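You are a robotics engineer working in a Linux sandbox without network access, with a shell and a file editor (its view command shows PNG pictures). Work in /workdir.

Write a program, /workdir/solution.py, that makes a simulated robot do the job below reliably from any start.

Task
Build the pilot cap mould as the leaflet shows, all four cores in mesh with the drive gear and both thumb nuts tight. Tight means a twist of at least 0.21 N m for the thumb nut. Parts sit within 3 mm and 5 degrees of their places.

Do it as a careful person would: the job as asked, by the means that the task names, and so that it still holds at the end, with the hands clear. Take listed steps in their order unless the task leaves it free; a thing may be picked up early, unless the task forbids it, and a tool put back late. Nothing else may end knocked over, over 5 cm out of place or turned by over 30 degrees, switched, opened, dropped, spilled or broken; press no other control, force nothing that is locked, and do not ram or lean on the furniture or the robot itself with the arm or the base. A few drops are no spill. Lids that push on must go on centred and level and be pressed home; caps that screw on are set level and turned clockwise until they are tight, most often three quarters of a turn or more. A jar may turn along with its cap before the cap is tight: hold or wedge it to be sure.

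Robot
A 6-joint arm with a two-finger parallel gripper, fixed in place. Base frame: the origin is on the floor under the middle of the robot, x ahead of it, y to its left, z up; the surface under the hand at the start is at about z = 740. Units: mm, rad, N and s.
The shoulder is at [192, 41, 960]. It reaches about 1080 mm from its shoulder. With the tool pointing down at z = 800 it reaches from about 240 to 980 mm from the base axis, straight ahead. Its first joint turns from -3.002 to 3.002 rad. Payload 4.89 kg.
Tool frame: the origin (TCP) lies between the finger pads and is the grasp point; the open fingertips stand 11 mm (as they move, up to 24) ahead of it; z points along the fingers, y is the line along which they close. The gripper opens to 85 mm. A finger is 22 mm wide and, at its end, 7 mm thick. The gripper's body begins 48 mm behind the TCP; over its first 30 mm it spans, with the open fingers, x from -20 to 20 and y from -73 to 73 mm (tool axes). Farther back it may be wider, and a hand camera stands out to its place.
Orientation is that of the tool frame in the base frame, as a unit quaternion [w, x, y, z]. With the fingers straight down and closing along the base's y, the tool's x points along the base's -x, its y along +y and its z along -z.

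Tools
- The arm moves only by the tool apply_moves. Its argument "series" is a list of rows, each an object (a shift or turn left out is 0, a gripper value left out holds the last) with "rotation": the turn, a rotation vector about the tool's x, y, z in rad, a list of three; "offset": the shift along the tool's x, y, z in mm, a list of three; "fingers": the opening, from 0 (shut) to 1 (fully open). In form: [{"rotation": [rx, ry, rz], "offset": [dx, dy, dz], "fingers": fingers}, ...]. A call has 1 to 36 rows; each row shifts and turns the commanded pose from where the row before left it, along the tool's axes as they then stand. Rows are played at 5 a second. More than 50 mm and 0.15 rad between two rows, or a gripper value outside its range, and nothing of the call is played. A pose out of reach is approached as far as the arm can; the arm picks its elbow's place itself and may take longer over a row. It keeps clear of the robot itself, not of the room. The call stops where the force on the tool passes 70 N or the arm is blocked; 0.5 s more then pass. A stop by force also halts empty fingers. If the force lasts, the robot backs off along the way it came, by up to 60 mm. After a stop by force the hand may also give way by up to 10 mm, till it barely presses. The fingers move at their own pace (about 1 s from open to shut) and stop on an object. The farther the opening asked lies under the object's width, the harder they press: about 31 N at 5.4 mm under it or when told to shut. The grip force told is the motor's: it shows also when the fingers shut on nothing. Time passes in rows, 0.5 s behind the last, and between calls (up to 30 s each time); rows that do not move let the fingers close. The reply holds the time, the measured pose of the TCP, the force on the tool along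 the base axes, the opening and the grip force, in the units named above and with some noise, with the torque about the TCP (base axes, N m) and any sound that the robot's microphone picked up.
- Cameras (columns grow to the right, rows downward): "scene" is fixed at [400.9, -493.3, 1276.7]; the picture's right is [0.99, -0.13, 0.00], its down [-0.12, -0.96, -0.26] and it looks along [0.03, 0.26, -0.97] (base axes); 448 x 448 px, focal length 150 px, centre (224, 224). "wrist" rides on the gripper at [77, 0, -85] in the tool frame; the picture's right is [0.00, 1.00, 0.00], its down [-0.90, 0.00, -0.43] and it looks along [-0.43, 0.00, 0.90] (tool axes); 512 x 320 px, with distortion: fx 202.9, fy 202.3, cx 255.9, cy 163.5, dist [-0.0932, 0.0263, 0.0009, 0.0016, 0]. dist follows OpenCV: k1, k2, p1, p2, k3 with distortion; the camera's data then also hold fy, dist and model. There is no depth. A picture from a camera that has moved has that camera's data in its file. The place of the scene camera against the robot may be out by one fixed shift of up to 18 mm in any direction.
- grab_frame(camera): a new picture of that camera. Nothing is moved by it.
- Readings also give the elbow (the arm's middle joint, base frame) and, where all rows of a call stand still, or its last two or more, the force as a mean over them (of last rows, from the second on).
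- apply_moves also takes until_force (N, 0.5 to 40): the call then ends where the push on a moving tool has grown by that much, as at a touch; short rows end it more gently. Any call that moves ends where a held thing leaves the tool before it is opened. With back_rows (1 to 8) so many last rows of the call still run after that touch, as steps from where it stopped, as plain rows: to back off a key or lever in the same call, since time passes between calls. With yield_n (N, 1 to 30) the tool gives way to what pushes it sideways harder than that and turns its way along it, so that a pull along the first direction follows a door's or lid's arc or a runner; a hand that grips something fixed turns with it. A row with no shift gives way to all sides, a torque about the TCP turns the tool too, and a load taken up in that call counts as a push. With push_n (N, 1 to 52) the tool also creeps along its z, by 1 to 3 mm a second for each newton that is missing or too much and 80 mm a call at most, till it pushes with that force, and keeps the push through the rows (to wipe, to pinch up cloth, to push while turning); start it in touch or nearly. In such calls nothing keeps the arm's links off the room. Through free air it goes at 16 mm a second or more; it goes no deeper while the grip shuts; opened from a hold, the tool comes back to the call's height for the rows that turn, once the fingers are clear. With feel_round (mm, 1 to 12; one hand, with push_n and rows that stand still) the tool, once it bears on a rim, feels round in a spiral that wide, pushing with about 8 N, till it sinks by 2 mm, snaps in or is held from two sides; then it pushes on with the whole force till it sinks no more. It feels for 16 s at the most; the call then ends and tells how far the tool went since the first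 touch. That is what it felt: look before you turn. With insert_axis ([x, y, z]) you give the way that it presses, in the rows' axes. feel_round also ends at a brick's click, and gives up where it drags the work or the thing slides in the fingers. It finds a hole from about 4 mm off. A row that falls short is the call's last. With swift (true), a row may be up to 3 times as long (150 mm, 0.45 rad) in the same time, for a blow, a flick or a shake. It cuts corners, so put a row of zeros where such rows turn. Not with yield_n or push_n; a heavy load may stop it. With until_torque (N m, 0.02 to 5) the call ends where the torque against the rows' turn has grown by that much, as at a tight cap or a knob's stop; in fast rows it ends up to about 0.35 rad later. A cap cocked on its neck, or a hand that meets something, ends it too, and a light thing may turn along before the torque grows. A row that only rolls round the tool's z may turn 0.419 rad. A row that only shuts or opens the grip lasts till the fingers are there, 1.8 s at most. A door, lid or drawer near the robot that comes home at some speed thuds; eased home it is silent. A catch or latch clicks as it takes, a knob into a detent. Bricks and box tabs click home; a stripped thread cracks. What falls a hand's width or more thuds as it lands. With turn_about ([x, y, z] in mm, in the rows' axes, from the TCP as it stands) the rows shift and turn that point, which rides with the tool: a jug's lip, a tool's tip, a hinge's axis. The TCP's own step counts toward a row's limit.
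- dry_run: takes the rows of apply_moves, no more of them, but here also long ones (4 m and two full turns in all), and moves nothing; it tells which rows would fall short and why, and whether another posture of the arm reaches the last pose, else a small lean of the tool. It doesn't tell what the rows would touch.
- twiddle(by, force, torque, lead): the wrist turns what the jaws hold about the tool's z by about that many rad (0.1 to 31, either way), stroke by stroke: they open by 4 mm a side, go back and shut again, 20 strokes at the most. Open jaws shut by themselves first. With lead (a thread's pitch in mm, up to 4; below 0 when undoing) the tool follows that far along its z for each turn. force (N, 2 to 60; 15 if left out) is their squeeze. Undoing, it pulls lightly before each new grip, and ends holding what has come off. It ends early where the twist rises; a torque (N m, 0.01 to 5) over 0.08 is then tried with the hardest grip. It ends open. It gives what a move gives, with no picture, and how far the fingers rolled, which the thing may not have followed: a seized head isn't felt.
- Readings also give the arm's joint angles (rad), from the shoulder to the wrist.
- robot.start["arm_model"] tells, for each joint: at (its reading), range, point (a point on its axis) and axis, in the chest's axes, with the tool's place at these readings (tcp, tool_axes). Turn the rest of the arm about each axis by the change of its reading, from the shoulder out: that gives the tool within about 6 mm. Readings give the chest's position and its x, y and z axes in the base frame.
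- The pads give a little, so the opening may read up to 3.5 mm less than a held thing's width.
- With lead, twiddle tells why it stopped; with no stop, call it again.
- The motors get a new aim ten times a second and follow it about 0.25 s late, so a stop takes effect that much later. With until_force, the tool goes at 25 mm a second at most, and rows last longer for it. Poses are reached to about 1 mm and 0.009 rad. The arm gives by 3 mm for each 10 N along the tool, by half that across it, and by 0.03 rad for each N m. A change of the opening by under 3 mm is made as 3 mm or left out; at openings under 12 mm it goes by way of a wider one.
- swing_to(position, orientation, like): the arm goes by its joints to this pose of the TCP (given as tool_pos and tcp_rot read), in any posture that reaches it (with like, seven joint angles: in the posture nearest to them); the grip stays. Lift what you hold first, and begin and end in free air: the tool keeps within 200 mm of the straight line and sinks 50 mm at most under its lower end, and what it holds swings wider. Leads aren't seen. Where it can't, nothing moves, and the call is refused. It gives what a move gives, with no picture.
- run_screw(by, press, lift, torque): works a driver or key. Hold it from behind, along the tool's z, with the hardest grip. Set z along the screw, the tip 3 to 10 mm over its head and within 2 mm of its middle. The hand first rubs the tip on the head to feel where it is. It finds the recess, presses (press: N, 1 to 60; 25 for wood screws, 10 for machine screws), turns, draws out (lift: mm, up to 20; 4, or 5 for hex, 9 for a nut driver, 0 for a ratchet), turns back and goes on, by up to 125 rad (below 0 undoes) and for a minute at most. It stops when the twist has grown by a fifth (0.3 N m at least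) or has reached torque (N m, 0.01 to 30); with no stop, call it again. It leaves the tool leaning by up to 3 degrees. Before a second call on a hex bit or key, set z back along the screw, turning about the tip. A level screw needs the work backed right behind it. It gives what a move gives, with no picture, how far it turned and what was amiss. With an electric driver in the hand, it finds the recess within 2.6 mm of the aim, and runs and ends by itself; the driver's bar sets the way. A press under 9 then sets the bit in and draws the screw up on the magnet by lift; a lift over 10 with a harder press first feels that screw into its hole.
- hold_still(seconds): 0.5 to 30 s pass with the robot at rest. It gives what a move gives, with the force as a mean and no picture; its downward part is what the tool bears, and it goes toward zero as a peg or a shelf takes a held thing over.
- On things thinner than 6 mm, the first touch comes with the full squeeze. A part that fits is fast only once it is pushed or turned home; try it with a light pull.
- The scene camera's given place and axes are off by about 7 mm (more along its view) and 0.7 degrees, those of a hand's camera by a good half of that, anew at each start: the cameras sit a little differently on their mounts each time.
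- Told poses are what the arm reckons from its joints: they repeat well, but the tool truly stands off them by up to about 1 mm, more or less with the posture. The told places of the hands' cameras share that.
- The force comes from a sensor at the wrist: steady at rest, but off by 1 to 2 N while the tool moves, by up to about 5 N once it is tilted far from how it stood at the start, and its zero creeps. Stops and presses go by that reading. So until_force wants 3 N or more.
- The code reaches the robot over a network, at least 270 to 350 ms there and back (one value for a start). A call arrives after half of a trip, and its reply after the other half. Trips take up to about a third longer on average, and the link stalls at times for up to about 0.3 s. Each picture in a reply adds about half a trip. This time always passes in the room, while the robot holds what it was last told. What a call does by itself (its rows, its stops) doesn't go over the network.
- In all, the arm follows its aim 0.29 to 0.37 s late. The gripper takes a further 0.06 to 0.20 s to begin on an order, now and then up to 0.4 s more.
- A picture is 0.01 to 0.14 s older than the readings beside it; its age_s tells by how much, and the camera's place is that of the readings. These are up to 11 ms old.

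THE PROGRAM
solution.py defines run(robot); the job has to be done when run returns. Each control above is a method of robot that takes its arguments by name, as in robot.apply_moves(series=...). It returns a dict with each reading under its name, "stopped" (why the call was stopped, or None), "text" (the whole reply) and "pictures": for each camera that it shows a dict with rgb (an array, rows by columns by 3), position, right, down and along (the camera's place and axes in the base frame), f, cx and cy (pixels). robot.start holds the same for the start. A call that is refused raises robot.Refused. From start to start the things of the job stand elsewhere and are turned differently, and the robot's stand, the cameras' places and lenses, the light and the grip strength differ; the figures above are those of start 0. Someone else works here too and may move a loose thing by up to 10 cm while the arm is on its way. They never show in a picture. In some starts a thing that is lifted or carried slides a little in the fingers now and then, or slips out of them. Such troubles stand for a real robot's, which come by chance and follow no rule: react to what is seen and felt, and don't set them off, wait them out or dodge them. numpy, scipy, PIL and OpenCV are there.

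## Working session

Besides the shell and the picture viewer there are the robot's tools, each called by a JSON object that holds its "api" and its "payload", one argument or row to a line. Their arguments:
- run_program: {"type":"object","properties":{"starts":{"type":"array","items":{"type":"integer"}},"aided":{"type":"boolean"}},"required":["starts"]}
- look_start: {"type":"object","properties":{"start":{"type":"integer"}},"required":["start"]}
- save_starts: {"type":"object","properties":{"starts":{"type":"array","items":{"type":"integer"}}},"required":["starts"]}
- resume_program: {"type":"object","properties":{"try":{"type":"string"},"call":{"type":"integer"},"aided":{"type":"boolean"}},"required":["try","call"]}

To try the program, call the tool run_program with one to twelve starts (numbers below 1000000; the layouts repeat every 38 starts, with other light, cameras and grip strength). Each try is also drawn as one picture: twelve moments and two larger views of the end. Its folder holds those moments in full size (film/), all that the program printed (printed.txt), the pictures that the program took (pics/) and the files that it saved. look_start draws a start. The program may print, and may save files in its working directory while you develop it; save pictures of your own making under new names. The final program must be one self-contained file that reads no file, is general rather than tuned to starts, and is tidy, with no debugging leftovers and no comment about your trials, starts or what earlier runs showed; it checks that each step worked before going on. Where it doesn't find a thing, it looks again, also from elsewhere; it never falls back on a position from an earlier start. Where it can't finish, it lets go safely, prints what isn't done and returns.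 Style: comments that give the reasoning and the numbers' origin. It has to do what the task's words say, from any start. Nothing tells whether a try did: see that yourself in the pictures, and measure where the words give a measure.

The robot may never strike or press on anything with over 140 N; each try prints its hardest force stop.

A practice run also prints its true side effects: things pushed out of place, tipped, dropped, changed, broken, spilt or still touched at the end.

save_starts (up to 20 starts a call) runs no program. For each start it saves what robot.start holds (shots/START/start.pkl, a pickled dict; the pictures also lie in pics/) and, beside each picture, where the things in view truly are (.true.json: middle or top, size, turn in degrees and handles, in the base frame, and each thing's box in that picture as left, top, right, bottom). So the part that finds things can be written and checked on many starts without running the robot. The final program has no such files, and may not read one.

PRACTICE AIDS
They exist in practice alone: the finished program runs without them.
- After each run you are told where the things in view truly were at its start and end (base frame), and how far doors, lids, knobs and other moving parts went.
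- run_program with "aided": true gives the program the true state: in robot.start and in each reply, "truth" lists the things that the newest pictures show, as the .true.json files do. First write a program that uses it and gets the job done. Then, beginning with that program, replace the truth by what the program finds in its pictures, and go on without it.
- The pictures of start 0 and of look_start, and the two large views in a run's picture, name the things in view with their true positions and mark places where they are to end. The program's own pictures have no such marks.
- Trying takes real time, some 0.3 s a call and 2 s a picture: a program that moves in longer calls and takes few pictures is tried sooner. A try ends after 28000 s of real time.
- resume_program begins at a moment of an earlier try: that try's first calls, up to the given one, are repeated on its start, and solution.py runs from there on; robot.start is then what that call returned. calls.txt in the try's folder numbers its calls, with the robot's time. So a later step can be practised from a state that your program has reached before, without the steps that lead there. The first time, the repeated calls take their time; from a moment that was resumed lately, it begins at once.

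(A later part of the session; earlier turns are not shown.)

```bash
cd /workdir && cat src/a_base.py src/b_models.py
```

```text
"""Builds the pilot cap mould: bushes, drive gear, cores, pillars, spacers, plate, thumb nuts.

Everything on the table is modelled by a few cylinders and blocks.  The models are fitted to the
hand camera's pictures, and the same models tell which grasps and ways are clear.
Units are mm, rad, N and s, in the base frame unless said otherwise.
"""
from dataclasses import dataclass, field, replace
from functools import lru_cache

import cv2
import numpy as np
from scipy.optimize import least_squares, minimize
from scipy.spatial.transform import Rotation

TABLE = 740.0                   # height of the table top, as the task gives it
UP = np.array([0.0, 0.0, 1.0])


# ---------------------------------------------------------------- small geometry

def rot(vector):
    return cv2.Rodrigues(np.asarray(vector, float))[0]


def rotvec(matrix):
    return Rotation.from_matrix(matrix).as_rotvec()


def norm(v):
    return float(np.linalg.norm(v))


def unit(v):
    return v / norm(v)


def wrap(angle):
    return (angle + np.pi) % (2 * np.pi) - np.pi


def heading(angle):
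    return np.array([np.cos(angle), np.sin(angle), 0.0])


def at_height(point, z):
    return np.array([point[0], point[1], z])


def apart(a, b):
    """Distance as seen from above."""
    return float(np.hypot(a[0] - b[0], a[1] - b[1]))


def ramp(value, low, high):
    return np.clip((value - low) / (high - low), 0, 1)


def turn_onto(a, b):
    """The shortest rotation that takes unit vector a to unit vector b."""
    axis = np.cross(a, b)
    if norm(axis) < 1e-9:
        return np.eye(3) if a @ b > 0 else rot(np.pi * unit(np.cross(a, [0.6, 0.8, 0.01])))
    return rot(unit(axis) * np.arctan2(norm(axis), a @ b))


# ---------------------------------------------------------------- models of the things

# How well each material agrees with the five colour classes of a pixel:
#                  green warm  blue  dark  light
MATERIALS = {
    'table':      (1.0,  0.0,  0.0,  0.2,  0.0),
    'beyond':     (0.8,  0.3,  0.5,  1.0,  1.0),    # floor and furniture past the table's edge
    'bronze':     (0.1,  0.9,  0.0,  0.9,  0.15),    # a flank mirrors the table and looks dark olive
    'golden':     (0.0,  1.0,  0.0,  0.1,  0.15),    # a bronze or brass end face
    'wood':       (0.0,  1.0,  0.0,  0.5,  0.1),
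    'shade':      (1.0,  0.0,  0.0,  0.9,  0.0),    # the table close to a large thing
    'black':      (0.2,  0.1,  0.1,  1.0,  0.5),
    'matt':       (0.1,  0.0,  0.1,  1.0,  0.9),    # a black end face catches the light
    'teeth':      (0.3,  0.2,  0.1,  1.0,  0.6),
    'hole':       (0.1,  0.3,  0.1,  1.0,  0.2),
    'chrome':     (0.95, 0.95, 0.95, 0.9,  1.0),    # a flank mirrors whatever is round it
    'steel':      (0.4,  0.3,  0.3,  0.7,  1.0),    # the same flank when the part lies
    'bright':     (0.1,  0.0,  0.0,  0.2,  1.0),    # a chrome end face mirrors the ceiling
    'grey':       (0.0,  0.0,  0.0,  0.4,  1.0),
    'flank':      (0.8,  0.3,  0.3,  1.0,  1.0),    # the mould's sides
    'blue':       (0.0,  0.0,  1.0,  0.3,  0.0),
    'gap':        (1.0,  1.0,  0.2,  1.0,  1.0),    # what shows through a hole in the plate
    'paper':      (0.1,  1.0,  1.0,  0.8,  1.0),
}
MATERIAL = {name: i for i, name in enumerate(MATERIALS)}
AGREEMENT = np.array(list(MATERIALS.values()), np.float32)


@dataclass
class Rod:
    """A cylinder along a thing's z axis.  With low == high it is a mark on a face."""
    low: float
    high: float
    radius: float
    material: str
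    x: float = 0.0
    y: float = 0.0

    def bounds(self):
        return (np.array([self.x - self.radius, self.y - self.radius, self.low]),
                np.array([self.x + self.radius, self.y + self.radius, self.high]))

    def distance(self, points):
        side = np.hypot(points[..., 0] - self.x, points[..., 1] - self.y) - self.radius
        end = np.maximum(self.low - points[..., 2], points[..., 2] - self.high)
        return np.hypot(np.maximum(side, 0), np.maximum(end, 0)) + np.minimum(np.maximum(side, end), 0)

    def hit(self, eye, ray):
        """For each ray: how far inside the outline it passes, and at what depth it enters."""
        x, y, dx, dy = eye[0] - self.x, eye[1] - self.y, ray[0], ray[1]
        dz = np.where(np.abs(ray[2]) < 1e-4, np.float32(1e-4), ray[2])
        a, b = (self.low - eye[2]) / dz, (self.high - eye[2]) / dz
        first, last = np.minimum(a, b), np.maximum(a, b)
        flat = dx * dx + dy * dy + 1e-8
        nearest = -(x * dx + y * dy) / flat
        t = np.clip(nearest, first, last)
        off = np.sqrt((x + t * dx) ** 2 + (y + t * dy) ** 2) + 1e-4
        slant = (t - nearest) * flat / (off * dz)       # an end face is seen foreshortened
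        half_chord = np.sqrt(np.maximum((self.radius ** 2 - off * off) / flat + (t - nearest) ** 2, 0))
        depth = np.clip(nearest - half_chord, first, last)
        return (self.radius - off) / np.sqrt(1 + slant * slant), depth


@dataclass
class Block:
    """A box in a thing's axes.  With a ridge it narrows upward to that x, like a tent."""
    low: tuple
    high: tuple
    material: str
    ridge: float = None

    def bounds(self):
        return np.array(self.low, float), np.array(self.high, float)

    def __post_init__(self):
        low, high = self.bounds()
        self.normals, self.offsets = np.vstack([np.eye(3), -np.eye(3)]), np.r_[high, -low]
        if self.ridge is not None:
            for face, foot in ((0, at_height(high, low[2])), (3, low)):
                self.normals[face] = unit(self.normals[face] * (high - low)[2] + UP * abs(foot[0] - self.ridge))
                self.offsets[face] = self.normals[face] @ foot

    def distance(self, points):
        out = points @ self.normals.T - self.offsets
        return np.sqrt((np.maximum(out, 0) ** 2).sum(-1)) + np.minimum(out.max(-1), 0)

    def hit(self, eye, ray):
        normals = self.normals.astype(np.float32)
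        along = normals @ ray
        along[np.abs(along) < 1e-5] = 1e-5
        t = (self.offsets.astype(np.float32)[:, None] - normals @ eye) / along
        enter, leave = np.where(along < 0, t, -1e6).max(0), np.where(along > 0, t, 1e6).min(0)
        return (leave - enter) / 2.5, enter             # the chord grows about that fast at an edge


def slab(half_x, half_y, low, high, material, x=0.0, y=0.0):
    return Block((x - half_x, y - half_y, low), (x + half_x, y + half_y, high), material)


def marks(z, material, places):
    return [Rod(z + 0.1, z + 0.1, radius, material, x, y) for x, y, radius in places]


def face(z, radius, material, bore=None):
    """An end face, a hair outside its cylinder; the one at z = 0 looks down."""
    out = 0.1 if z else -0.1
    return [Rod(z + k * out, z + k * out, r, m) for k, r, m in ((1, radius, material), (2, bore, 'hole')) if r]


# Sizes are measured on close pictures of the parts.  A thing's origin is the middle of its foot.
# The cores stand 42.5 mm from the middle: module 2.5 and 20 + 14 teeth.
CORE_SEATS = [(30.05, 30.05), (30.05, -30.05), (-30.05, 30.05), (-30.05, -30.05)]
PILLAR_SEATS = [(48.0, 82.0), (-48.0, -82.0)]
STUDS = [(0.0, 82.0), (0.0, -82.0)]
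MOULD_HOLES = [(x, y, 11.3) for x, y in CORE_SEATS] + [(x, y, 8.3) for x, y in PILLAR_SEATS]
PLATE_HOLES = ([(x, y, 14.0) for x, y in CORE_SEATS] + [(x, y, 8.6) for x, y in PILLAR_SEATS]
               + [(x, y, 4.8) for x, y in STUDS])
HOLDER_HOLES = [(x, y, 8.0) for x in (-32.0, 32.0) for y in (-60.0, 0.0, 60.0)]
SHAPES = {
    'bush': [Rod(0, 20, 11, 'bronze'), Rod(20, 28, 15, 'bronze'), *face(28, 15, 'golden', bore=7),
             *face(0, 11, 'golden', bore=7)],
    'gear': [Rod(0, 12, 26, 'bronze'), *face(12, 22, 'golden'), Rod(12, 26, 12, 'bronze'),
             *face(26, 12, 'golden', bore=5), *face(0, 22, 'golden', bore=5)],
    'core': [Rod(0, 24, 6.5, 'chrome'), Rod(24, 36, 18, 'teeth'), Rod(36, 76, 12.2, 'chrome'),
             Rod(76, 80, 10, 'chrome'), *face(80, 10.5, 'bright')],
    'pillar': [Rod(0, 97, 8, 'chrome'), Rod(97, 100, 6.8, 'bright'), *face(100, 6.5, 'bright')],
    'spacer': [Rod(0, 38, 12, 'black'), *face(38, 12, 'matt', bore=4.5)],
    'nut': [Rod(0, 6, 9, 'bronze'), Rod(6, 16, 14, 'bronze'), *face(16, 14, 'golden', bore=3.5)],
    'plate': [slab(64, 98, 0, 9, 'blue'), *marks(9, 'gap', PLATE_HOLES), Rod(9, 37, 11, 'chrome'),
              *face(37, 11, 'bright')],
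    'mould': [slab(70, 130, 0, 6, 'flank'), slab(70, 105, 6, 27.9, 'flank'), slab(70, 105, 27.9, 28, 'grey'),
              *marks(28, 'hole', MOULD_HOLES), Rod(28, 37, 10, 'chrome'), Rod(37, 61, 5, 'chrome'),
              *[Rod(28, 84, 4, 'chrome', x, y) for x, y in STUDS]],
    'holder': [slab(60, 95, 0, 4, 'hole'), slab(60, 95, 4, 28, 'wood')],
    'rest': [slab(9, 66, 0, 18, 'wood'), slab(70, 9, 0, 18, 'wood', y=-57), slab(70, 9, 0, 18, 'wood', y=57)],
    'leaflet': [Block((-97, -211, 0), (102, 211, 267), 'paper', ridge=50)],
}


@lru_cache(None)
def extent(kind):
    """Middle and radius of a ball round a kind of thing, in its own axes."""
    corners = np.array([solid.bounds() for solid in SHAPES[kind]])
    low, high = corners[:, 0].min(0), corners[:, 1].max(0)
    if all(isinstance(solid, Rod) for solid in SHAPES[kind]):
        return (low + high) / 2, float(np.hypot(high[0], (high - low)[2] / 2))
    return (low + high) / 2, norm(high - low) / 2


@dataclass(eq=False)
class Thing:
    kind: str
    foot: np.ndarray
    axes: np.ndarray = field(default_factory=lambda: np.eye(3))
    fixed: bool = False         # built in, or part of the furniture

    @property
    def axis(self):
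        return self.axes[:, 2]

    @property
    def tilt(self):
        return float(np.arctan2(np.hypot(*self.axis[:2]), self.axis[2]))

    @property
    def middle(self):
        return self.point(extent(self.kind)[0])

    @property
    def reach(self):
        return extent(self.kind)[1]

    def point(self, local):
        return self.foot + np.asarray(local, float) @ self.axes.T

    def moved(self, shift=(0, 0, 0), turn=(0, 0, 0)):
        """A copy, turned about its middle and shifted."""
        spin, middle = rot(turn), self.middle
        return replace(self, foot=middle + shift + spin @ (self.foot - middle), axes=spin @ self.axes)

    def tilted(self, tilt):
        """A copy with its axis that far from upright, toward the same side."""
        side = heading(np.arctan2(self.axis[1], self.axis[0]))
        return self.moved(turn=(tilt - self.tilt) * np.cross(UP, side))

    def distance(self, points):
        local = (points - self.foot) @ self.axes
        return np.min([s.distance(local) for s in SHAPES[self.kind] if s.low != s.high], axis=0)

    def spine(self, count=5):
        return self.foot + np.linspace(0.1, 0.9, count)[:, None] * self.axis * 2 * extent(self.kind)[0][2]

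    def span(self):
        """Heights of the lowest and the highest point."""
        up, ends = self.axes[2], []
        for solid in SHAPES[self.kind]:
            low, high = solid.bounds()
            half = (high - low) / 2
            if isinstance(solid, Rod):
                size = solid.radius * np.hypot(up[0], up[1]) + half[2] * abs(up[2])
            else:
                size = half @ np.abs(up)
            ends += [up @ (low + half) - size, up @ (low + half) + size]
        return self.foot[2] + min(ends), self.foot[2] + max(ends)

    def resting(self, z=TABLE):
        """A copy whose lowest point is at that height."""
        return replace(self, foot=self.foot + UP * (z - self.span()[0]))


# The gripper, in tool axes.  Its fingers swing on links 57.5 mm long, so the tips move forward as
# they shut: 11 mm ahead of the TCP when open, 24 mm when shut, as the task says.
def tips_ahead(opening):
    return 11 + np.sqrt(57.5 ** 2 - (37 - (85.4 - opening) / 2) ** 2) - 44.2


def gripper_blocks(opening):
    """Fingers and palm.  A finger thickens away from its tip, as measured on its pictures."""
    tip, inner = tips_ahead(opening), opening / 2
    blocks = [slab(20, 42, -80, -48, 'black')]
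    for back, front, half_x, near, far in ((20, 0, 11, inner, inner + 9),
                                           (37, 20, 12, inner, inner + 15),
                                           (45, 37, 20, inner, inner + 26),
                                           (tip + 80, 45, 20, min(inner, 30), max(inner + 32, 62))):
        for side in (1, -1):
            blocks.append(slab(half_x, (far - near) / 2, tip - back, tip - front, 'black', y=side * (near + far) / 2))
    return blocks
```

```bash
cd /workdir && cat src/c_sight.py
```

```text
# ---------------------------------------------------------------- pictures

@lru_cache(None)
def pixel_rays(lens):
    """The unit ray of every pixel, in the camera's axes."""
    height, width, fx, fy, cx, cy, *distortion = lens
    pixels = np.dstack(np.meshgrid(np.arange(width), np.arange(height))).astype(float).reshape(-1, 1, 2)
    flat = cv2.undistortPointsIter(pixels, np.array([[fx, 0, cx], [0, fy, cy], [0, 0, 1]]), np.array(distortion),
                                   None, None, (cv2.TERM_CRITERIA_COUNT, 20, 0)).reshape(height, width, 2)
    rays = np.dstack([flat, np.ones((height, width))])
    return (rays / np.linalg.norm(rays, axis=2, keepdims=True)).astype(np.float32)


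def greenish(rgb):
    return (rgb[..., 1] > 1.12 * rgb[..., 0]) & (rgb[..., 1] > 1.03 * rgb[..., 2]) & (rgb[..., 1] > 25)


def table_colour(views):
    pixels = np.concatenate([view.rgb[::4, ::4].reshape(-1, 3) for view in views]).astype(float)
    return np.median(pixels[greenish(pixels)], axis=0)


def colour_classes(rgb, table):
    """Shares of green, warm, blue, dark and light in each pixel.

    The green table serves as a grey card: scaled so that it reads (90, 125, 100), steel is neutral
    whatever the light.  The limits lie midway between the colours that the materials then have.
    """
    image = cv2.GaussianBlur(rgb.astype(np.float32), (0, 0), 0.6) * np.float32((90, 125, 100) / table)
    (r, g, b), level = cv2.split(image), image.mean(2)
    scale = level + 12                                  # damps the hue of nearly black pixels
    blue = ramp((b - g) / scale, 0.08, 0.24)
    warm = ramp((r - b) / scale, 0.16, 0.36) * ramp((r - g) / scale, -0.2, -0.05)
    green = ramp((g - r) / scale, 0.10, 0.20) * (1 - blue)
    # Dark is judged against the table near by, since the arm shades parts of it.
    near_table = cv2.blur(green * level, (61, 61)) + 0.02 * 95
    lit = ramp(level * (cv2.blur(green, (61, 61)) + 0.02) / near_table, 0.38, 0.60)
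    light = np.clip(1 - blue - warm - green, 0, 1)
    return np.dstack([green * lit, warm * lit, blue * lit, 1 - lit, light * lit]).astype(np.float32)


class View:
    """One picture of the hand camera, with the place that it was taken from."""

    def __init__(self, picture, tcp, tool_axes, opening):
        self.rgb = np.asarray(picture['rgb'])
        self.lens = (*self.rgb.shape[:2], picture['f'], picture.get('fy', picture['f']), picture['cx'],
                     picture['cy'], *picture.get('dist', [0.0] * 5))
        u, _, vt = np.linalg.svd(np.array([picture['right'], picture['down'], picture['along']], float))
        self.told_eye, self.told_axes = np.array(picture['position'], float), u @ vt
        self.tcp, self.tool_axes, self.opening = tcp, tool_axes, opening
        self.correct(np.zeros(6))

    def correct(self, error):
        """Takes the camera's error on its mount: a shift, and a turn in mrad, in its own axes."""
        self.eye = self.told_eye + error[:3] @ self.told_axes
        self.axes = rot(error[3:] / 1000) @ self.told_axes

    def develop(self, error, table):
        """Classes the pixels, and finds those that the gripper leaves free."""
        self.correct(error)
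        self.classes = colour_classes(self.rgb, table)
        rays = pixel_rays(self.lens)[::2, ::2]
        eye = ((self.eye - self.tcp) @ self.tool_axes).astype(np.float32)[:, None]
        ray = (rays.reshape(-1, 3) @ (self.axes @ self.tool_axes)).T.astype(np.float32)
        hidden = np.zeros(ray.shape[1], np.uint8)
        for block in gripper_blocks(self.opening):
            inside, depth = block.hit(eye, ray)
            hidden |= (inside > 0) & (depth > 0)
        hidden = cv2.resize(hidden.reshape(rays.shape[:2]), self.rgb.shape[1::-1], interpolation=cv2.INTER_NEAREST)
        self.free = cv2.dilate(hidden, np.ones((7, 7), np.uint8)) == 0
        return self

    def project(self, points):
        """Pixels of points; far outside the picture for points beside or behind the camera."""
        _, _, fx, fy, cx, cy, k1, k2, p1, p2, k3 = self.lens
        q = (points - self.eye) @ self.axes.T
        depth = np.maximum(q[..., 2], 1.0)
        x, y = np.clip(q[..., 0] / depth, -3, 3), np.clip(q[..., 1] / depth, -3, 3)
        x = np.where(q[..., 2] > 1, x, 3)
        r2 = x * x + y * y
        radial = 1 + r2 * (k1 + r2 * (k2 + r2 * k3))
        return np.stack([fx * (x * radial + 2 * p1 * x * y + p2 * (r2 + 2 * x * x)) + cx,
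                         fy * (y * radial + p1 * (r2 + 2 * y * y) + 2 * p2 * x * y) + cy], -1)

    def sample(self, image, points, outside=0):
        """The image's values at a 2-D array of points."""
        return cv2.remap(image, self.project(points).astype(np.float32), None, cv2.INTER_LINEAR,
                         borderValue=outside)

    def shows(self, point):
        return self.sample(self.free.astype(np.float32), np.reshape(point, (1, 1, 3)))[0, 0] > 0.5

    def on_level(self, pixels, z):
        """Where the rays of whole pixels (column, row) meet a level plane."""
        rays = pixel_rays(self.lens)[pixels[:, 1], pixels[:, 0]] @ self.axes
        return self.eye + rays * ((z - self.eye[2]) / rays[:, 2:])


# A map of the table from above, wide enough for all that the arm can reach.
CELL = 3.0
MAP_X, MAP_Y = np.arange(150, 1300, CELL), np.arange(-1100, 600, CELL)


def map_points(z):
    x, y = np.meshgrid(MAP_X, MAP_Y, indexing='ij')
    return np.dstack([x, y, np.full_like(x, z)])


def map_value(chart, x, y):
    rows = np.clip((x - MAP_X[0]) / CELL + 0.5, 0, len(MAP_X) - 1).astype(int)
    return chart[rows, np.clip((y - MAP_Y[0]) / CELL + 0.5, 0, len(MAP_Y) - 1).astype(int)]


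def disc(radius):
    size = 2 * int(round(radius / CELL)) + 1
    return cv2.getStructuringElement(cv2.MORPH_ELLIPSE, (size, size))


def from_above(views, images, points):
    """The images' mean at those points; steep and near views count most."""
    total, weights = 0.0, 1e-4
    for view, image in zip(views, images):
        offset = view.eye - points
        distance = np.linalg.norm(offset, axis=2)
        weight = view.sample(view.free.astype(np.float32), points) * ramp(offset[..., 2] / distance, 0.45, 0.8)
        weight *= 300 / distance
        values = view.sample(image, points)
        total, weights = total + weight[..., None] * np.atleast_3d(values), weights + weight
    return np.squeeze(total / (weights[..., None] + 0.05)), weights


class Sight:
    """The pixels of some views round a point, to be compared with models of things.

    A ray is cast for each pixel.  `value` tells how well its colour agrees with the material that
    it meets among the known things; a further thing is judged by how much agreement it adds.
    """

    def __init__(self, views, centre, radius, things, table, budget=9000):
        chosen = []
        for view in views:
            towards = centre - view.eye
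            sine = min(radius / norm(towards), 1.0)
            limit = np.sqrt(1 - sine ** 2) if sine < 1 else -1
            chosen.append((pixel_rays(view.lens) @ np.float32(view.axes @ unit(towards)) > limit) & view.free)
        self.stride = max(1, int(np.ceil(np.sqrt(sum(c.sum() for c in chosen) / budget))))
        lattice = (slice(None, None, self.stride),) * 2
        self.chosen = [c[lattice] for c in chosen]
        eyes, rays, classes = [], [], []
        for view, c in zip(views, self.chosen):
            rays.append(pixel_rays(view.lens)[lattice][c] @ view.axes)
            eyes.append(np.broadcast_to(view.eye, rays[-1].shape))
            classes.append(view.classes[lattice][c])
        self.eye, self.ray = (np.ascontiguousarray(np.concatenate(v).T, np.float32) for v in (eyes, rays))
        self.agreement = AGREEMENT @ np.concatenate(classes).T
        self.blur = max(1.5, self.stride) / views[0].lens[2]       # width of an edge, as an angle
        self.depth = np.float32((TABLE - 1 - self.eye[2]) / np.minimum(self.ray[2], -0.01))
        ground = (self.eye + self.ray * self.depth).T
        material = np.where(map_value(table, ground[:, 0], ground[:, 1]), MATERIAL['table'], MATERIAL['beyond'])
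        for thing in things:
            if thing.kind in ('plate', 'mould', 'holder'):
                near = np.flatnonzero(((ground - thing.middle) ** 2).sum(1) < (thing.reach + 30) ** 2)
                shaded = thing.distance(ground[near]) < (30 if thing.kind == 'plate' else 8)
                material[near[shaded]] = MATERIAL['shade']
        self.value = self.agreement[material, np.arange(len(material))]
        for thing in things:
            self.add(thing)

    def paint(self, thing, some=slice(None), mirror=0.4):
        """Agreement and depth with that thing in place, and how much of its telling faces shows.

        An upright chrome flank agrees with anything, so it gets only a share of the credit.
        """
        into = np.float32(thing.axes.T)
        eye, ray = into @ (self.eye[:, some] - np.float32(thing.foot)[:, None]), into @ self.ray[:, some]
        value, depth, shown = self.value[some], self.depth[some], 0.0
        lying = float(ramp(thing.tilt, 0.15, 0.6))
        chrome = value + mirror * (self.agreement[MATERIAL['chrome'], some] - value)
        chrome += lying * (self.agreement[MATERIAL['steel'], some] - chrome)
        for solid in SHAPES[thing.kind]:
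            inside, t = solid.hit(eye, ray)
            cover = np.clip(0.5 + inside / (np.maximum(t, 30) * self.blur), 0, 1) * ((t < depth + 0.05) & (t > 0))
            own, weight = ((chrome, 0.15 + 0.85 * lying) if solid.material == 'chrome'
                           else (self.agreement[MATERIAL[solid.material], some], 1.0))
            value, shown = value + cover * (own - value), shown + cover * (weight - shown)
            depth = np.where(cover > 0.5, t, depth)
        return value, depth, shown

    def add(self, thing):
        offset = np.float32(thing.middle)[:, None] - self.eye
        some = np.flatnonzero((offset ** 2).sum(0) - (offset * self.ray).sum(0) ** 2 < (thing.reach + 3) ** 2)
        if len(some):
            self.value[some], self.depth[some], _ = self.paint(thing, some, 1.0)

    def gain(self, thing):
        """The agreement that a thing adds, in pixels."""
        return float((self.paint(thing)[0] - self.value).sum()) * self.stride ** 2

    def support(self, thing):
        """The gain as a share of the thing's pixels: near 1 if it is there, 0 or less if not."""
        value, _, shown = self.paint(thing)
        return float((value - self.value).sum() / (np.sum(shown) + 30 / self.stride ** 2))

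    def merit(self, thing):
        """The gain, less what still disagrees on the thing: a big model over two small parts loses."""
        value, _, shown = self.paint(thing)
        return float((value - self.value - 0.6 * shown * (1 - value)).sum()) * self.stride ** 2

    def area(self, thing):
        return float(np.sum(self.paint(thing)[2])) * self.stride ** 2

    def fit(self, pose, steps, fine):
        """The best of the things pose(numbers), looked for from zeros on in steps of those sizes.

        A slight pull toward the start holds whatever the pictures leave open.
        """
        steps = np.asarray(steps, float)
        best = minimize(lambda u: 1.5 * u @ u - self.gain(pose(u * steps)), np.zeros(len(steps)), method='Nelder-Mead',
                        options=dict(initial_simplex=np.eye(len(steps) + 1, len(steps), -1), xatol=fine,
                                     fatol=np.inf, maxfev=70 * len(steps)))
        return pose(best.x * steps)

    def slide(self, thing, step=3.0, turn=None, fine=0.03):
        """Fits a thing's place on the table, and its heading too if a step is given for that."""
        if turn is None:
            return self.fit(lambda u: thing.moved((*u, 0)), [step] * 2, fine)
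        return self.fit(lambda u: thing.moved((*u[:2], 0), u[2] * UP), [step, step, turn], fine)

    def float(self, thing, step=3.0, turn=0.08, fine=0.03):
        """Fits a thing's place and attitude freely; a round thing has no turn about its axis."""
        count = 3 if thing.kind == 'plate' else 2
        return self.fit(lambda u: thing.moved(u[:3], thing.axes[:, :count] @ u[3:]), [step] * 3 + [turn] * count, fine)


# ---------------------------------------------------------------- the mould and the camera's error

def dark_holes(view):
    """Middles (x + iy) of the dark round spots on grey, taken to lie in the mould's top."""
    image = cv2.GaussianBlur(view.rgb.astype(np.float32), (0, 0), 0.7)
    round_it = cv2.morphologyEx(image, cv2.MORPH_CLOSE, np.ones((35, 35), np.uint8))
    found = []
    for outline in cv2.findContours(np.uint8(image.sum(2) < 0.6 * round_it.sum(2)), cv2.RETR_LIST,
                                    cv2.CHAIN_APPROX_NONE)[0]:
        if len(outline) < 12:
            continue
        points = view.on_level(outline[:, 0], TABLE + 28)[:, :2]
        middle = (points.max(0) + points.min(0)) / 2
        radii = np.linalg.norm(points - middle, axis=1)
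        colour = round_it[outline[0, 0, 1], outline[0, 0, 0]]
        if 5.5 < radii.mean() < 14 and radii.std() < 0.13 * radii.mean() and colour.max() < 1.6 * colour.min():
            found.append(complex(*middle))
    return np.array(found)


def spot_mould(view):
    """The mould, if five of its six holes show in their pattern."""
    holes, pattern = dark_holes(view), np.array([complex(x, y) for x, y, _ in MOULD_HOLES])
    best, mould = 4.5, None
    for a in holes:
        for b in holes:
            turn = (b - a) / (pattern[1] - pattern[0])
            if abs(abs(turn) - 1) > 0.12:               # the camera's error scales it by up to 5 %
                continue
            for quarter in (1, 1j):
                middle = a - turn * pattern[0]
                miss = np.abs((middle + turn * quarter * pattern)[:, None] - holes).min(1)
                score = np.sum(np.where(miss < 9, 1 - miss / 60, 0))
                if score > best:
                    yaw = wrap(2 * np.angle(turn * quarter)) / 2        # it is the same both ways round
                    best, mould = score, Thing('mould', np.array([middle.real, middle.imag, TABLE]), rot(yaw * UP), True)
    return mould


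def hole_rims(view, mould):
    """For each hole that shows well: points of its rim in the model, and the pixels of its edge."""
    level = cv2.GaussianBlur(view.rgb.astype(np.float32).mean(2), (0, 0), 0.6)
    spokes = np.array([heading(a) for a in np.arange(24) * np.pi / 12])
    radii = np.arange(-4.5, 4.6, 0.25)
    for x, y, radius in MOULD_HOLES:
        rim = (x, y, 28) + radius * spokes
        points = mould.point(rim[:, None] + radii[:, None] * spokes[:, None])
        if view.sample(view.free.astype(np.float32), points).min() < 1:
            continue
        profiles = view.sample(level, points)
        half = (np.median(profiles[:, 0]) + np.median(profiles[:, -1])) / 2
        good = (profiles[:, 0] < half) & (profiles[:, -1] > half)
        if good.sum() < 18 or np.median(profiles[:, 0]) > 0.6 * np.median(profiles[:, -1]):
            continue
        edge = np.array([np.interp(half, np.maximum.accumulate(p), radii) for p in profiles[good]])
        yield rim[good], spokes[good], view.project(mould.point(rim[good] + edge[:, None] * spokes[good]))


def calibrate(views, mould):
    """The camera's error on its mount and the mould's place, from the rims of its holes.

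    Seen with the hand turned in several ways, the two can be told apart, so the result holds in
    the arm's own reckoning.  Returns the error, the mould and the number of holes that were used.
    """
    guesses = [spot_mould(view) for view in views]
    pairs = [(v, g) for v, g in zip(views, guesses) if g is not None and apart(g.foot, mould.foot) < 40]
    error, rims = np.zeros(6), []
    for _ in range(2):
        rims = [(view, *rim) for view, guess in pairs
                for rim in hole_rims(view, replace(guess, axes=mould.axes))]
        if len(rims) < 12:
            break

        def misses(u):
            placed, result = mould.moved((u[6], u[7], 0), u[8] / 1000 * UP), [u[:6] / (6, 6, 10, 10, 10, 10)]
            for view, rim, spokes, pixels in rims:
                view.correct(u[:6])
                inner, outer = (view.project(placed.point(rim + k * spokes)) for k in (u[9], u[9] + 1))
                outward = (outer - inner) / np.linalg.norm(outer - inner, axis=1, keepdims=True)
                result.append(((pixels - inner) * outward).sum(1) / 0.5)
            return np.concatenate(result)

        u = least_squares(misses, np.r_[error, np.zeros(4)], loss='soft_l1', diff_step=None, x_scale=1.0).x
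        error, mould = u[:6], mould.moved((u[6], u[7], 0), u[8] / 1000 * UP)
        for view in views:
            view.correct(error)
        pairs = [(view, mould) for view in views]
    return error, mould, len(rims)
```

```bash
cd /workdir && cat src/d_scene.py
```

```text
# ---------------------------------------------------------------- what is on the table

PARTS = {'bush': 4, 'gear': 1, 'core': 4, 'pillar': 2, 'spacer': 2, 'plate': 1, 'nut': 2}
# The tilts at which each part can lie on a flat top, from its sizes.  A core rests on its teeth
# and its top end, a bush on its flange and its foot, the gear on its teeth and its hub.
LYING = {'bush': (1.37, np.pi), 'gear': (2.39, np.pi), 'core': (1.75,), 'pillar': (np.pi / 2,),
         'spacer': (np.pi / 2,), 'nut': (np.pi / 2, np.pi)}
FURNITURE = ('leaflet', 'holder', 'rest')
PRESENT = 0.22                  # least support of a thing that is really there


def biggest(mask):
    count, labels, stats, _ = cv2.connectedComponentsWithStats(np.uint8(mask))
    return labels == 1 + np.argmax(stats[1:, cv2.CC_STAT_AREA]) if count > 1 else np.zeros(mask.shape, bool)


def footprints(kind, chart, yaws):
    """For each heading, the place where a kind's footprint covers most of a chart; best first."""
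    half = int(extent(kind)[1] / CELL) + 1
    x, y = np.mgrid[-half:half + 1, -half:half + 1] * CELL
    found = []
    for yaw in yaws:
        thing = Thing(kind, np.zeros(3), rot(yaw * UP), kind != 'plate')
        stamp = thing.distance(np.dstack([x, y, np.full_like(x, 3)])) < 0
        score = cv2.filter2D(np.float32(chart), -1, np.float32(stamp), borderType=cv2.BORDER_CONSTANT)
        row, column = np.unravel_index(np.argmax(score), score.shape)
        found.append((score[row, column], replace(thing, foot=np.array([MAP_X[row], MAP_Y[column], TABLE]))))
    return [thing for _, thing in sorted(found, key=lambda f: -f[0])]


class Scene:
    """The things as last seen."""

    def __init__(self, mould):
        self.mould, self.things = mould, [mould]
        self.table = np.zeros((len(MAP_X), len(MAP_Y)), bool)

    def loose(self, kind=None):
        return [t for t in self.things if not t.fixed and kind in (None, t.kind)]

    def first(self, kind):
        return next((t for t in self.things if t.kind == kind), None)

    def others(self, *left_out):
        return [t for t in self.things if t not in left_out]

    def sight(self, views, thing, margin, budget=9000):
        """What the views show round a thing, with all the other things in place."""
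        return Sight(views, thing.middle, thing.reach + margin, self.others(thing), self.table, budget)

    def outline(self, views):
        """Finds the table and the large things on it anew, from views that cover it."""
        self.things = [t for t in self.things if t.fixed and t.kind not in FURNITURE]
        shares, _ = from_above(views, [view.classes[..., :3] for view in views], map_points(TABLE))
        green = biggest(cv2.morphologyEx(np.uint8(shares[..., 0] > 0.6), cv2.MORPH_OPEN, disc(15)))
        outline = cv2.convexHull(cv2.findNonZero(np.uint8(green)))
        self.table = cv2.fillConvexPoly(np.zeros(green.shape, np.uint8), outline, 1) > 0
        self.find_large(views)

    def update(self, views, centre, radius):
        """Takes in close views of a spot.  False if a large thing is no longer where it was."""
        near = [t for t in self.things if (not t.fixed or t.kind in FURNITURE) and t.distance(centre) < radius]
        for thing in sorted(near, key=lambda t: -t.reach):
            large = thing.reach > 60
            sight = self.sight(views, thing, 15, 16000 if large else 12000)
            if sight.area(thing) < (2500 if large else 100):
                continue                                # too little of it shows to judge
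            fitted = self.refit(sight, thing)
            log('   refit', thing.kind, fitted.middle.round(1), 'tilt', np.degrees(fitted.tilt).round(1), 'by', (fitted.middle - thing.middle).round(1), 'sup', round(sight.support(fitted), 2), 'area', round(sight.area(fitted)), off(fitted))  #DEV
            if sight.support(fitted) > (0.45 if large else PRESENT) and (large or self.has_room(fitted, thing)):
                thing.foot, thing.axes = fitted.foot, fitted.axes
            elif large and thing.kind != 'rest':
                return False
            else:
                self.things.remove(thing)
        if self.first('rest') is None:
            self.find_large(views, ('rest',))
        self.find_parts(views, self.table & (np.linalg.norm(map_points(centre[2]) - centre, axis=2) < radius))
        return True

    def refit(self, sight, thing):
        """A known thing's pose from new views.  A plain pose is kept unless a free one is clearly better."""
        if thing.kind == 'plate':
            return sight.float(sight.float(thing, 4, 0.04), 1.5, 0.015)
        if thing.fixed:
            return sight.slide(thing, 4, 0.03)
        tilt = min((0.0, *LYING[thing.kind]), key=lambda t: abs(t - thing.tilt))
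        plain = thing.tilted(tilt)
        if thing.tilt > 0.01:
            plain = plain.resting(self.floor_under(thing.middle))
        plain = sight.slide(plain, 3, 0.08 if 0 < tilt < 3 else None)
        if tilt == 0 and any(apart(hole, plain.foot) < 6 for hole in self.holder_holes()):
            return plain
        free = sight.float(thing if abs(tilt - thing.tilt) > 0.05 else plain)
        differs = free.axis @ plain.axis < np.cos(0.08) or abs(free.middle[2] - plain.middle[2]) > 4.5
        propped = min(other.distance(free.point(part_skin(free.kind))).min() for other in self.others(thing)) < 5
        log('   free', thing.kind, np.degrees(free.tilt).round(1), (free.middle - plain.middle).round(1), round((sight.gain(free) - sight.gain(plain)) / (sight.area(plain) + 1), 3), propped)  #DEV
        return free if differs and propped and sight.gain(free) > sight.gain(plain) + 0.05 * sight.area(plain) else plain

    def holder_holes(self):
        holder = self.first('holder')
        return [] if holder is None else [holder.point((x, y, 6)) for x, y, _ in HOLDER_HOLES]

    def find_large(self, views, kinds=('leaflet', 'holder', 'plate', 'rest')):
        """The leaflet, the holder, the plate and its rest, each from its colour seen from above."""
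        half_turn = np.arange(0, np.pi, 0.1)
        for kind, height, yaws in (('leaflet', 3, np.arange(-0.8, 0.81, 0.1)), ('holder', 25, half_turn),
                                   ('plate', 22, half_turn), ('rest', 16, half_turn)):
            if kind not in kinds or self.first(kind) is not None:
                continue
            points = map_points(TABLE + height)
            shares, _ = from_above(views, [view.classes[..., :3] for view in views], points)
            green, warm, blue = np.moveaxis(shares, 2, 0)
            chart = {'leaflet': 0.8 - 3 * green - 2 * np.maximum(warm, blue), 'plate': blue - green,
                     'holder': warm - green, 'rest': warm - 0.3 * green}[kind]
            taken = np.any([t.distance(points) < 3 for t in self.things], axis=0)
            guesses = footprints(kind, np.where(self.table & ~taken, chart, 0), yaws)
            thing, plate = guesses[0], self.first('plate')
            if kind == 'plate':
                thing = thing.resting(TABLE + 13)
            elif kind == 'rest' and plate is not None:  # it may be nearly hidden under the plate
                guesses.append(replace(thing, foot=at_height(plate.foot, TABLE),
                                       axes=turn_onto(plate.axis, UP) @ plate.axes))
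                sight = Sight(views, plate.middle, 330, self.things, self.table, 25000)
                guesses = sorted(guesses, key=sight.gain)[-4:]
                thing = max((sight.slide(guess, 8, 0.08, 0.2) for guess in guesses), key=sight.gain)
            for step, margin in ((12, 60), (3, 15)):
                sight = self.sight(views, thing, margin, 16000)
                thing = (sight.float(thing, step, step / 120, 0.1) if kind == 'plate'
                         else sight.slide(thing, step, step / 120, 0.1))
            log('large', kind, thing.foot.round(), round(sight.support(thing), 2))  #DEV
            if sight.support(thing) > PRESENT:
                self.things.append(thing)

    def floor_under(self, point):
        """Height of the table, or of the flat thing on it, under a point."""
        heights = np.arange(TABLE + 90, TABLE, -1.0)
        column = np.c_[np.tile(point[:2], (len(heights), 1)), heights]
        inside = np.any([t.distance(column) <= 0.01 for t in self.things if t.fixed or t.kind == 'plate'], axis=0)
        return heights[np.argmax(inside)] if inside.any() else TABLE

    def surprises(self, views, region):
        """Points where the views agree that there is something that no known thing accounts for."""
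        rows, columns = np.nonzero(region)
        window = np.s_[rows.min():rows.max() + 1, columns.min():columns.max() + 1]
        images = []
        for view in views:
            sight = Sight([view], view.eye + view.axes[2], 2, self.things, self.table, 42000)
            image = np.zeros(sight.chosen[0].shape + (2,), np.float32)
            image[sight.chosen[0]] = np.c_[ramp(sight.value, 0.75, 0.35), sight.eye[2] + sight.ray[2] * sight.depth]
            images.append(cv2.resize(image, view.rgb.shape[1::-1], interpolation=cv2.INTER_NEAREST))
        found = []
        for z in TABLE + np.array([12, 30, 48, 80, 106]):      # flanges, teeth, and the tops of cores and pillars
            layers = [np.dstack([image[..., 0], np.ones_like(image[..., 0])]) * (image[..., 1:] < z) for image in images]
            shares, _ = from_above(views, layers, map_points(z)[window])
            shares = cv2.filter2D(np.float32(shares), -1, np.float32(disc(9) / disc(9).sum()))
            chart = shares[..., 0] / (shares[..., 1] + 0.1) * region[window]
            for row, column in zip(*np.nonzero((chart > 0.3) & (chart == cv2.dilate(chart, disc(15))))):
                found.append((chart[row, column], map_points(z)[window][row, column]))
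        return [point for _, point in sorted(found, key=lambda f: -f[0])]

    def explain(self, views, point, plain_only):
        """The part that best accounts for what the views show at a point, if any does."""
        near = sorted((v for v in views if v.shows(point)), key=lambda v: norm(v.eye - point))[:5]
        if not near or min(t.distance(point) for t in self.things) < 2:
            return None
        if np.mean(Sight(near, point, 7, self.things, self.table).value < 0.55) < 0.25:
            return None                                 # a part found meanwhile accounts for it
        floor = self.floor_under(point)
        sight = Sight(near, at_height(point, (floor + point[2]) / 2 + 15), 85, self.things, self.table, 7000)

        def merit(thing):                               # in doubt, a part stands upright
            return sight.merit(thing) - (thing.tilt > 0.01) * 0.08 * sight.area(thing) if self.has_room(thing) else -1e6

        guesses = [Thing(kind, at_height(point, floor)) for kind in LYING if kind != 'pillar' or not plain_only]
        guesses += [Thing(kind, hole) for hole in self.holder_holes() for kind in ('pillar', 'core') if apart(hole, point) < 25]
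        fits = [sight.slide(thing, 6, fine=0.1) for thing in guesses]
        best = max(fits, key=merit)
        if plain_only:
            plain = sight.support(best) > 0.3 and sight.merit(best) > 0.6 * sight.gain(best) and self.has_room(best)
            crowded = self.leftover(sight, best) > 0.3 and best.kind in ('core', 'spacer')
            log('plain', point.round(), best.kind, best.foot.round(), round(sight.support(best), 2), round(sight.merit(best) / (sight.gain(best) + 1e-6), 2), round(self.leftover(sight, best), 2), plain, crowded)  #DEV
            return best if plain and not crowded else None
        for kind, tilts in LYING.items():
            for tilt in tilts + ((0.45, 0.9) if kind == 'core' else ()):    # a core may lean on something
                lying = [Thing(kind, np.zeros(3), rot(yaw * UP) @ rot((0, tilt, 0)))
                         for yaw in (np.arange(12) * np.pi / 6 if tilt < 3 else [0])]
                lying = [t.moved(at_height(point - t.middle + shift * t.axis, 0)).resting(floor)
                         for t in lying for shift in ((-25, 0, 25) if t.reach > 35 else (0,))]
                for guess in sorted(lying, key=sight.merit)[-2 if kind == 'core' else -1:]:
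                    fits.append(sight.slide(guess, 6, 0.2, 0.1))
        best = max(fits, key=merit)
        if 0.1 < best.tilt < 1 and best.kind == 'core':
            best = max((best, sight.float(best, 4, 0.15, 0.1)), key=merit)
        log('explain', point.round(), best.kind, best.foot.round(), round(best.tilt, 2), len(fits), round(sight.support(best), 2), round(sight.area(best)), round(self.leftover(sight, best), 2))  #DEV
        return best if self.has_room(best) and sight.support(best) > PRESENT else None

    def has_room(self, thing, instead_of=None):
        """Whether a part could be there at all.  Its foot may stand in a hole."""
        spine = thing.spine()[2 if thing.tilt < 0.2 else 0:]
        return all(other.distance(spine).min() > (1 if other.fixed else 4) for other in self.others(thing, instead_of))

    @staticmethod
    def leftover(sight, thing):
        """How much stays unaccounted for close round a thing, as a share of its own pixels."""
        value, _, shown = sight.paint(thing, mirror=1.0)
        offset = np.float32(thing.middle)[:, None] - sight.eye
        close = (offset ** 2).sum(0) - (offset * sight.ray).sum(0) ** 2 < (thing.reach + 12) ** 2
        return float(np.sum(close & (value < 0.4)) / (np.sum(shown) + 1))

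    def find_parts(self, views, region):
        """Adds the parts that the views show in a region: the plain ones first, then the puzzles."""
        points = self.surprises(views, region)
        for plain_only in (True, False):
            for point in points:
                thing = self.explain(views, point, plain_only)
                if thing is not None:
                    self.things.append(thing)

    def free_spots(self, reach, near):
        """Places on the table, within easy reach, with room for a part and the hand; best first."""
        inner = cv2.erode(np.uint8(self.table), disc(reach + 50)) > 0
        points = map_points(TABLE + 10)[::8, ::8][inner[::8, ::8]]
        radius = np.hypot(points[:, 0] - SHOULDER[0], points[:, 1])
        room = np.min([t.distance(points) for t in self.things], axis=0) - reach
        cost = (np.linalg.norm(points - near, axis=1) + 12 * np.maximum(90 - room, 0)
                + 5 * np.maximum(np.abs(radius - 560) - 110, 0))
        return [at_height(points[i], TABLE) for i in np.argsort(cost) if room[i] > 25 and 330 < radius[i] < 800]
```

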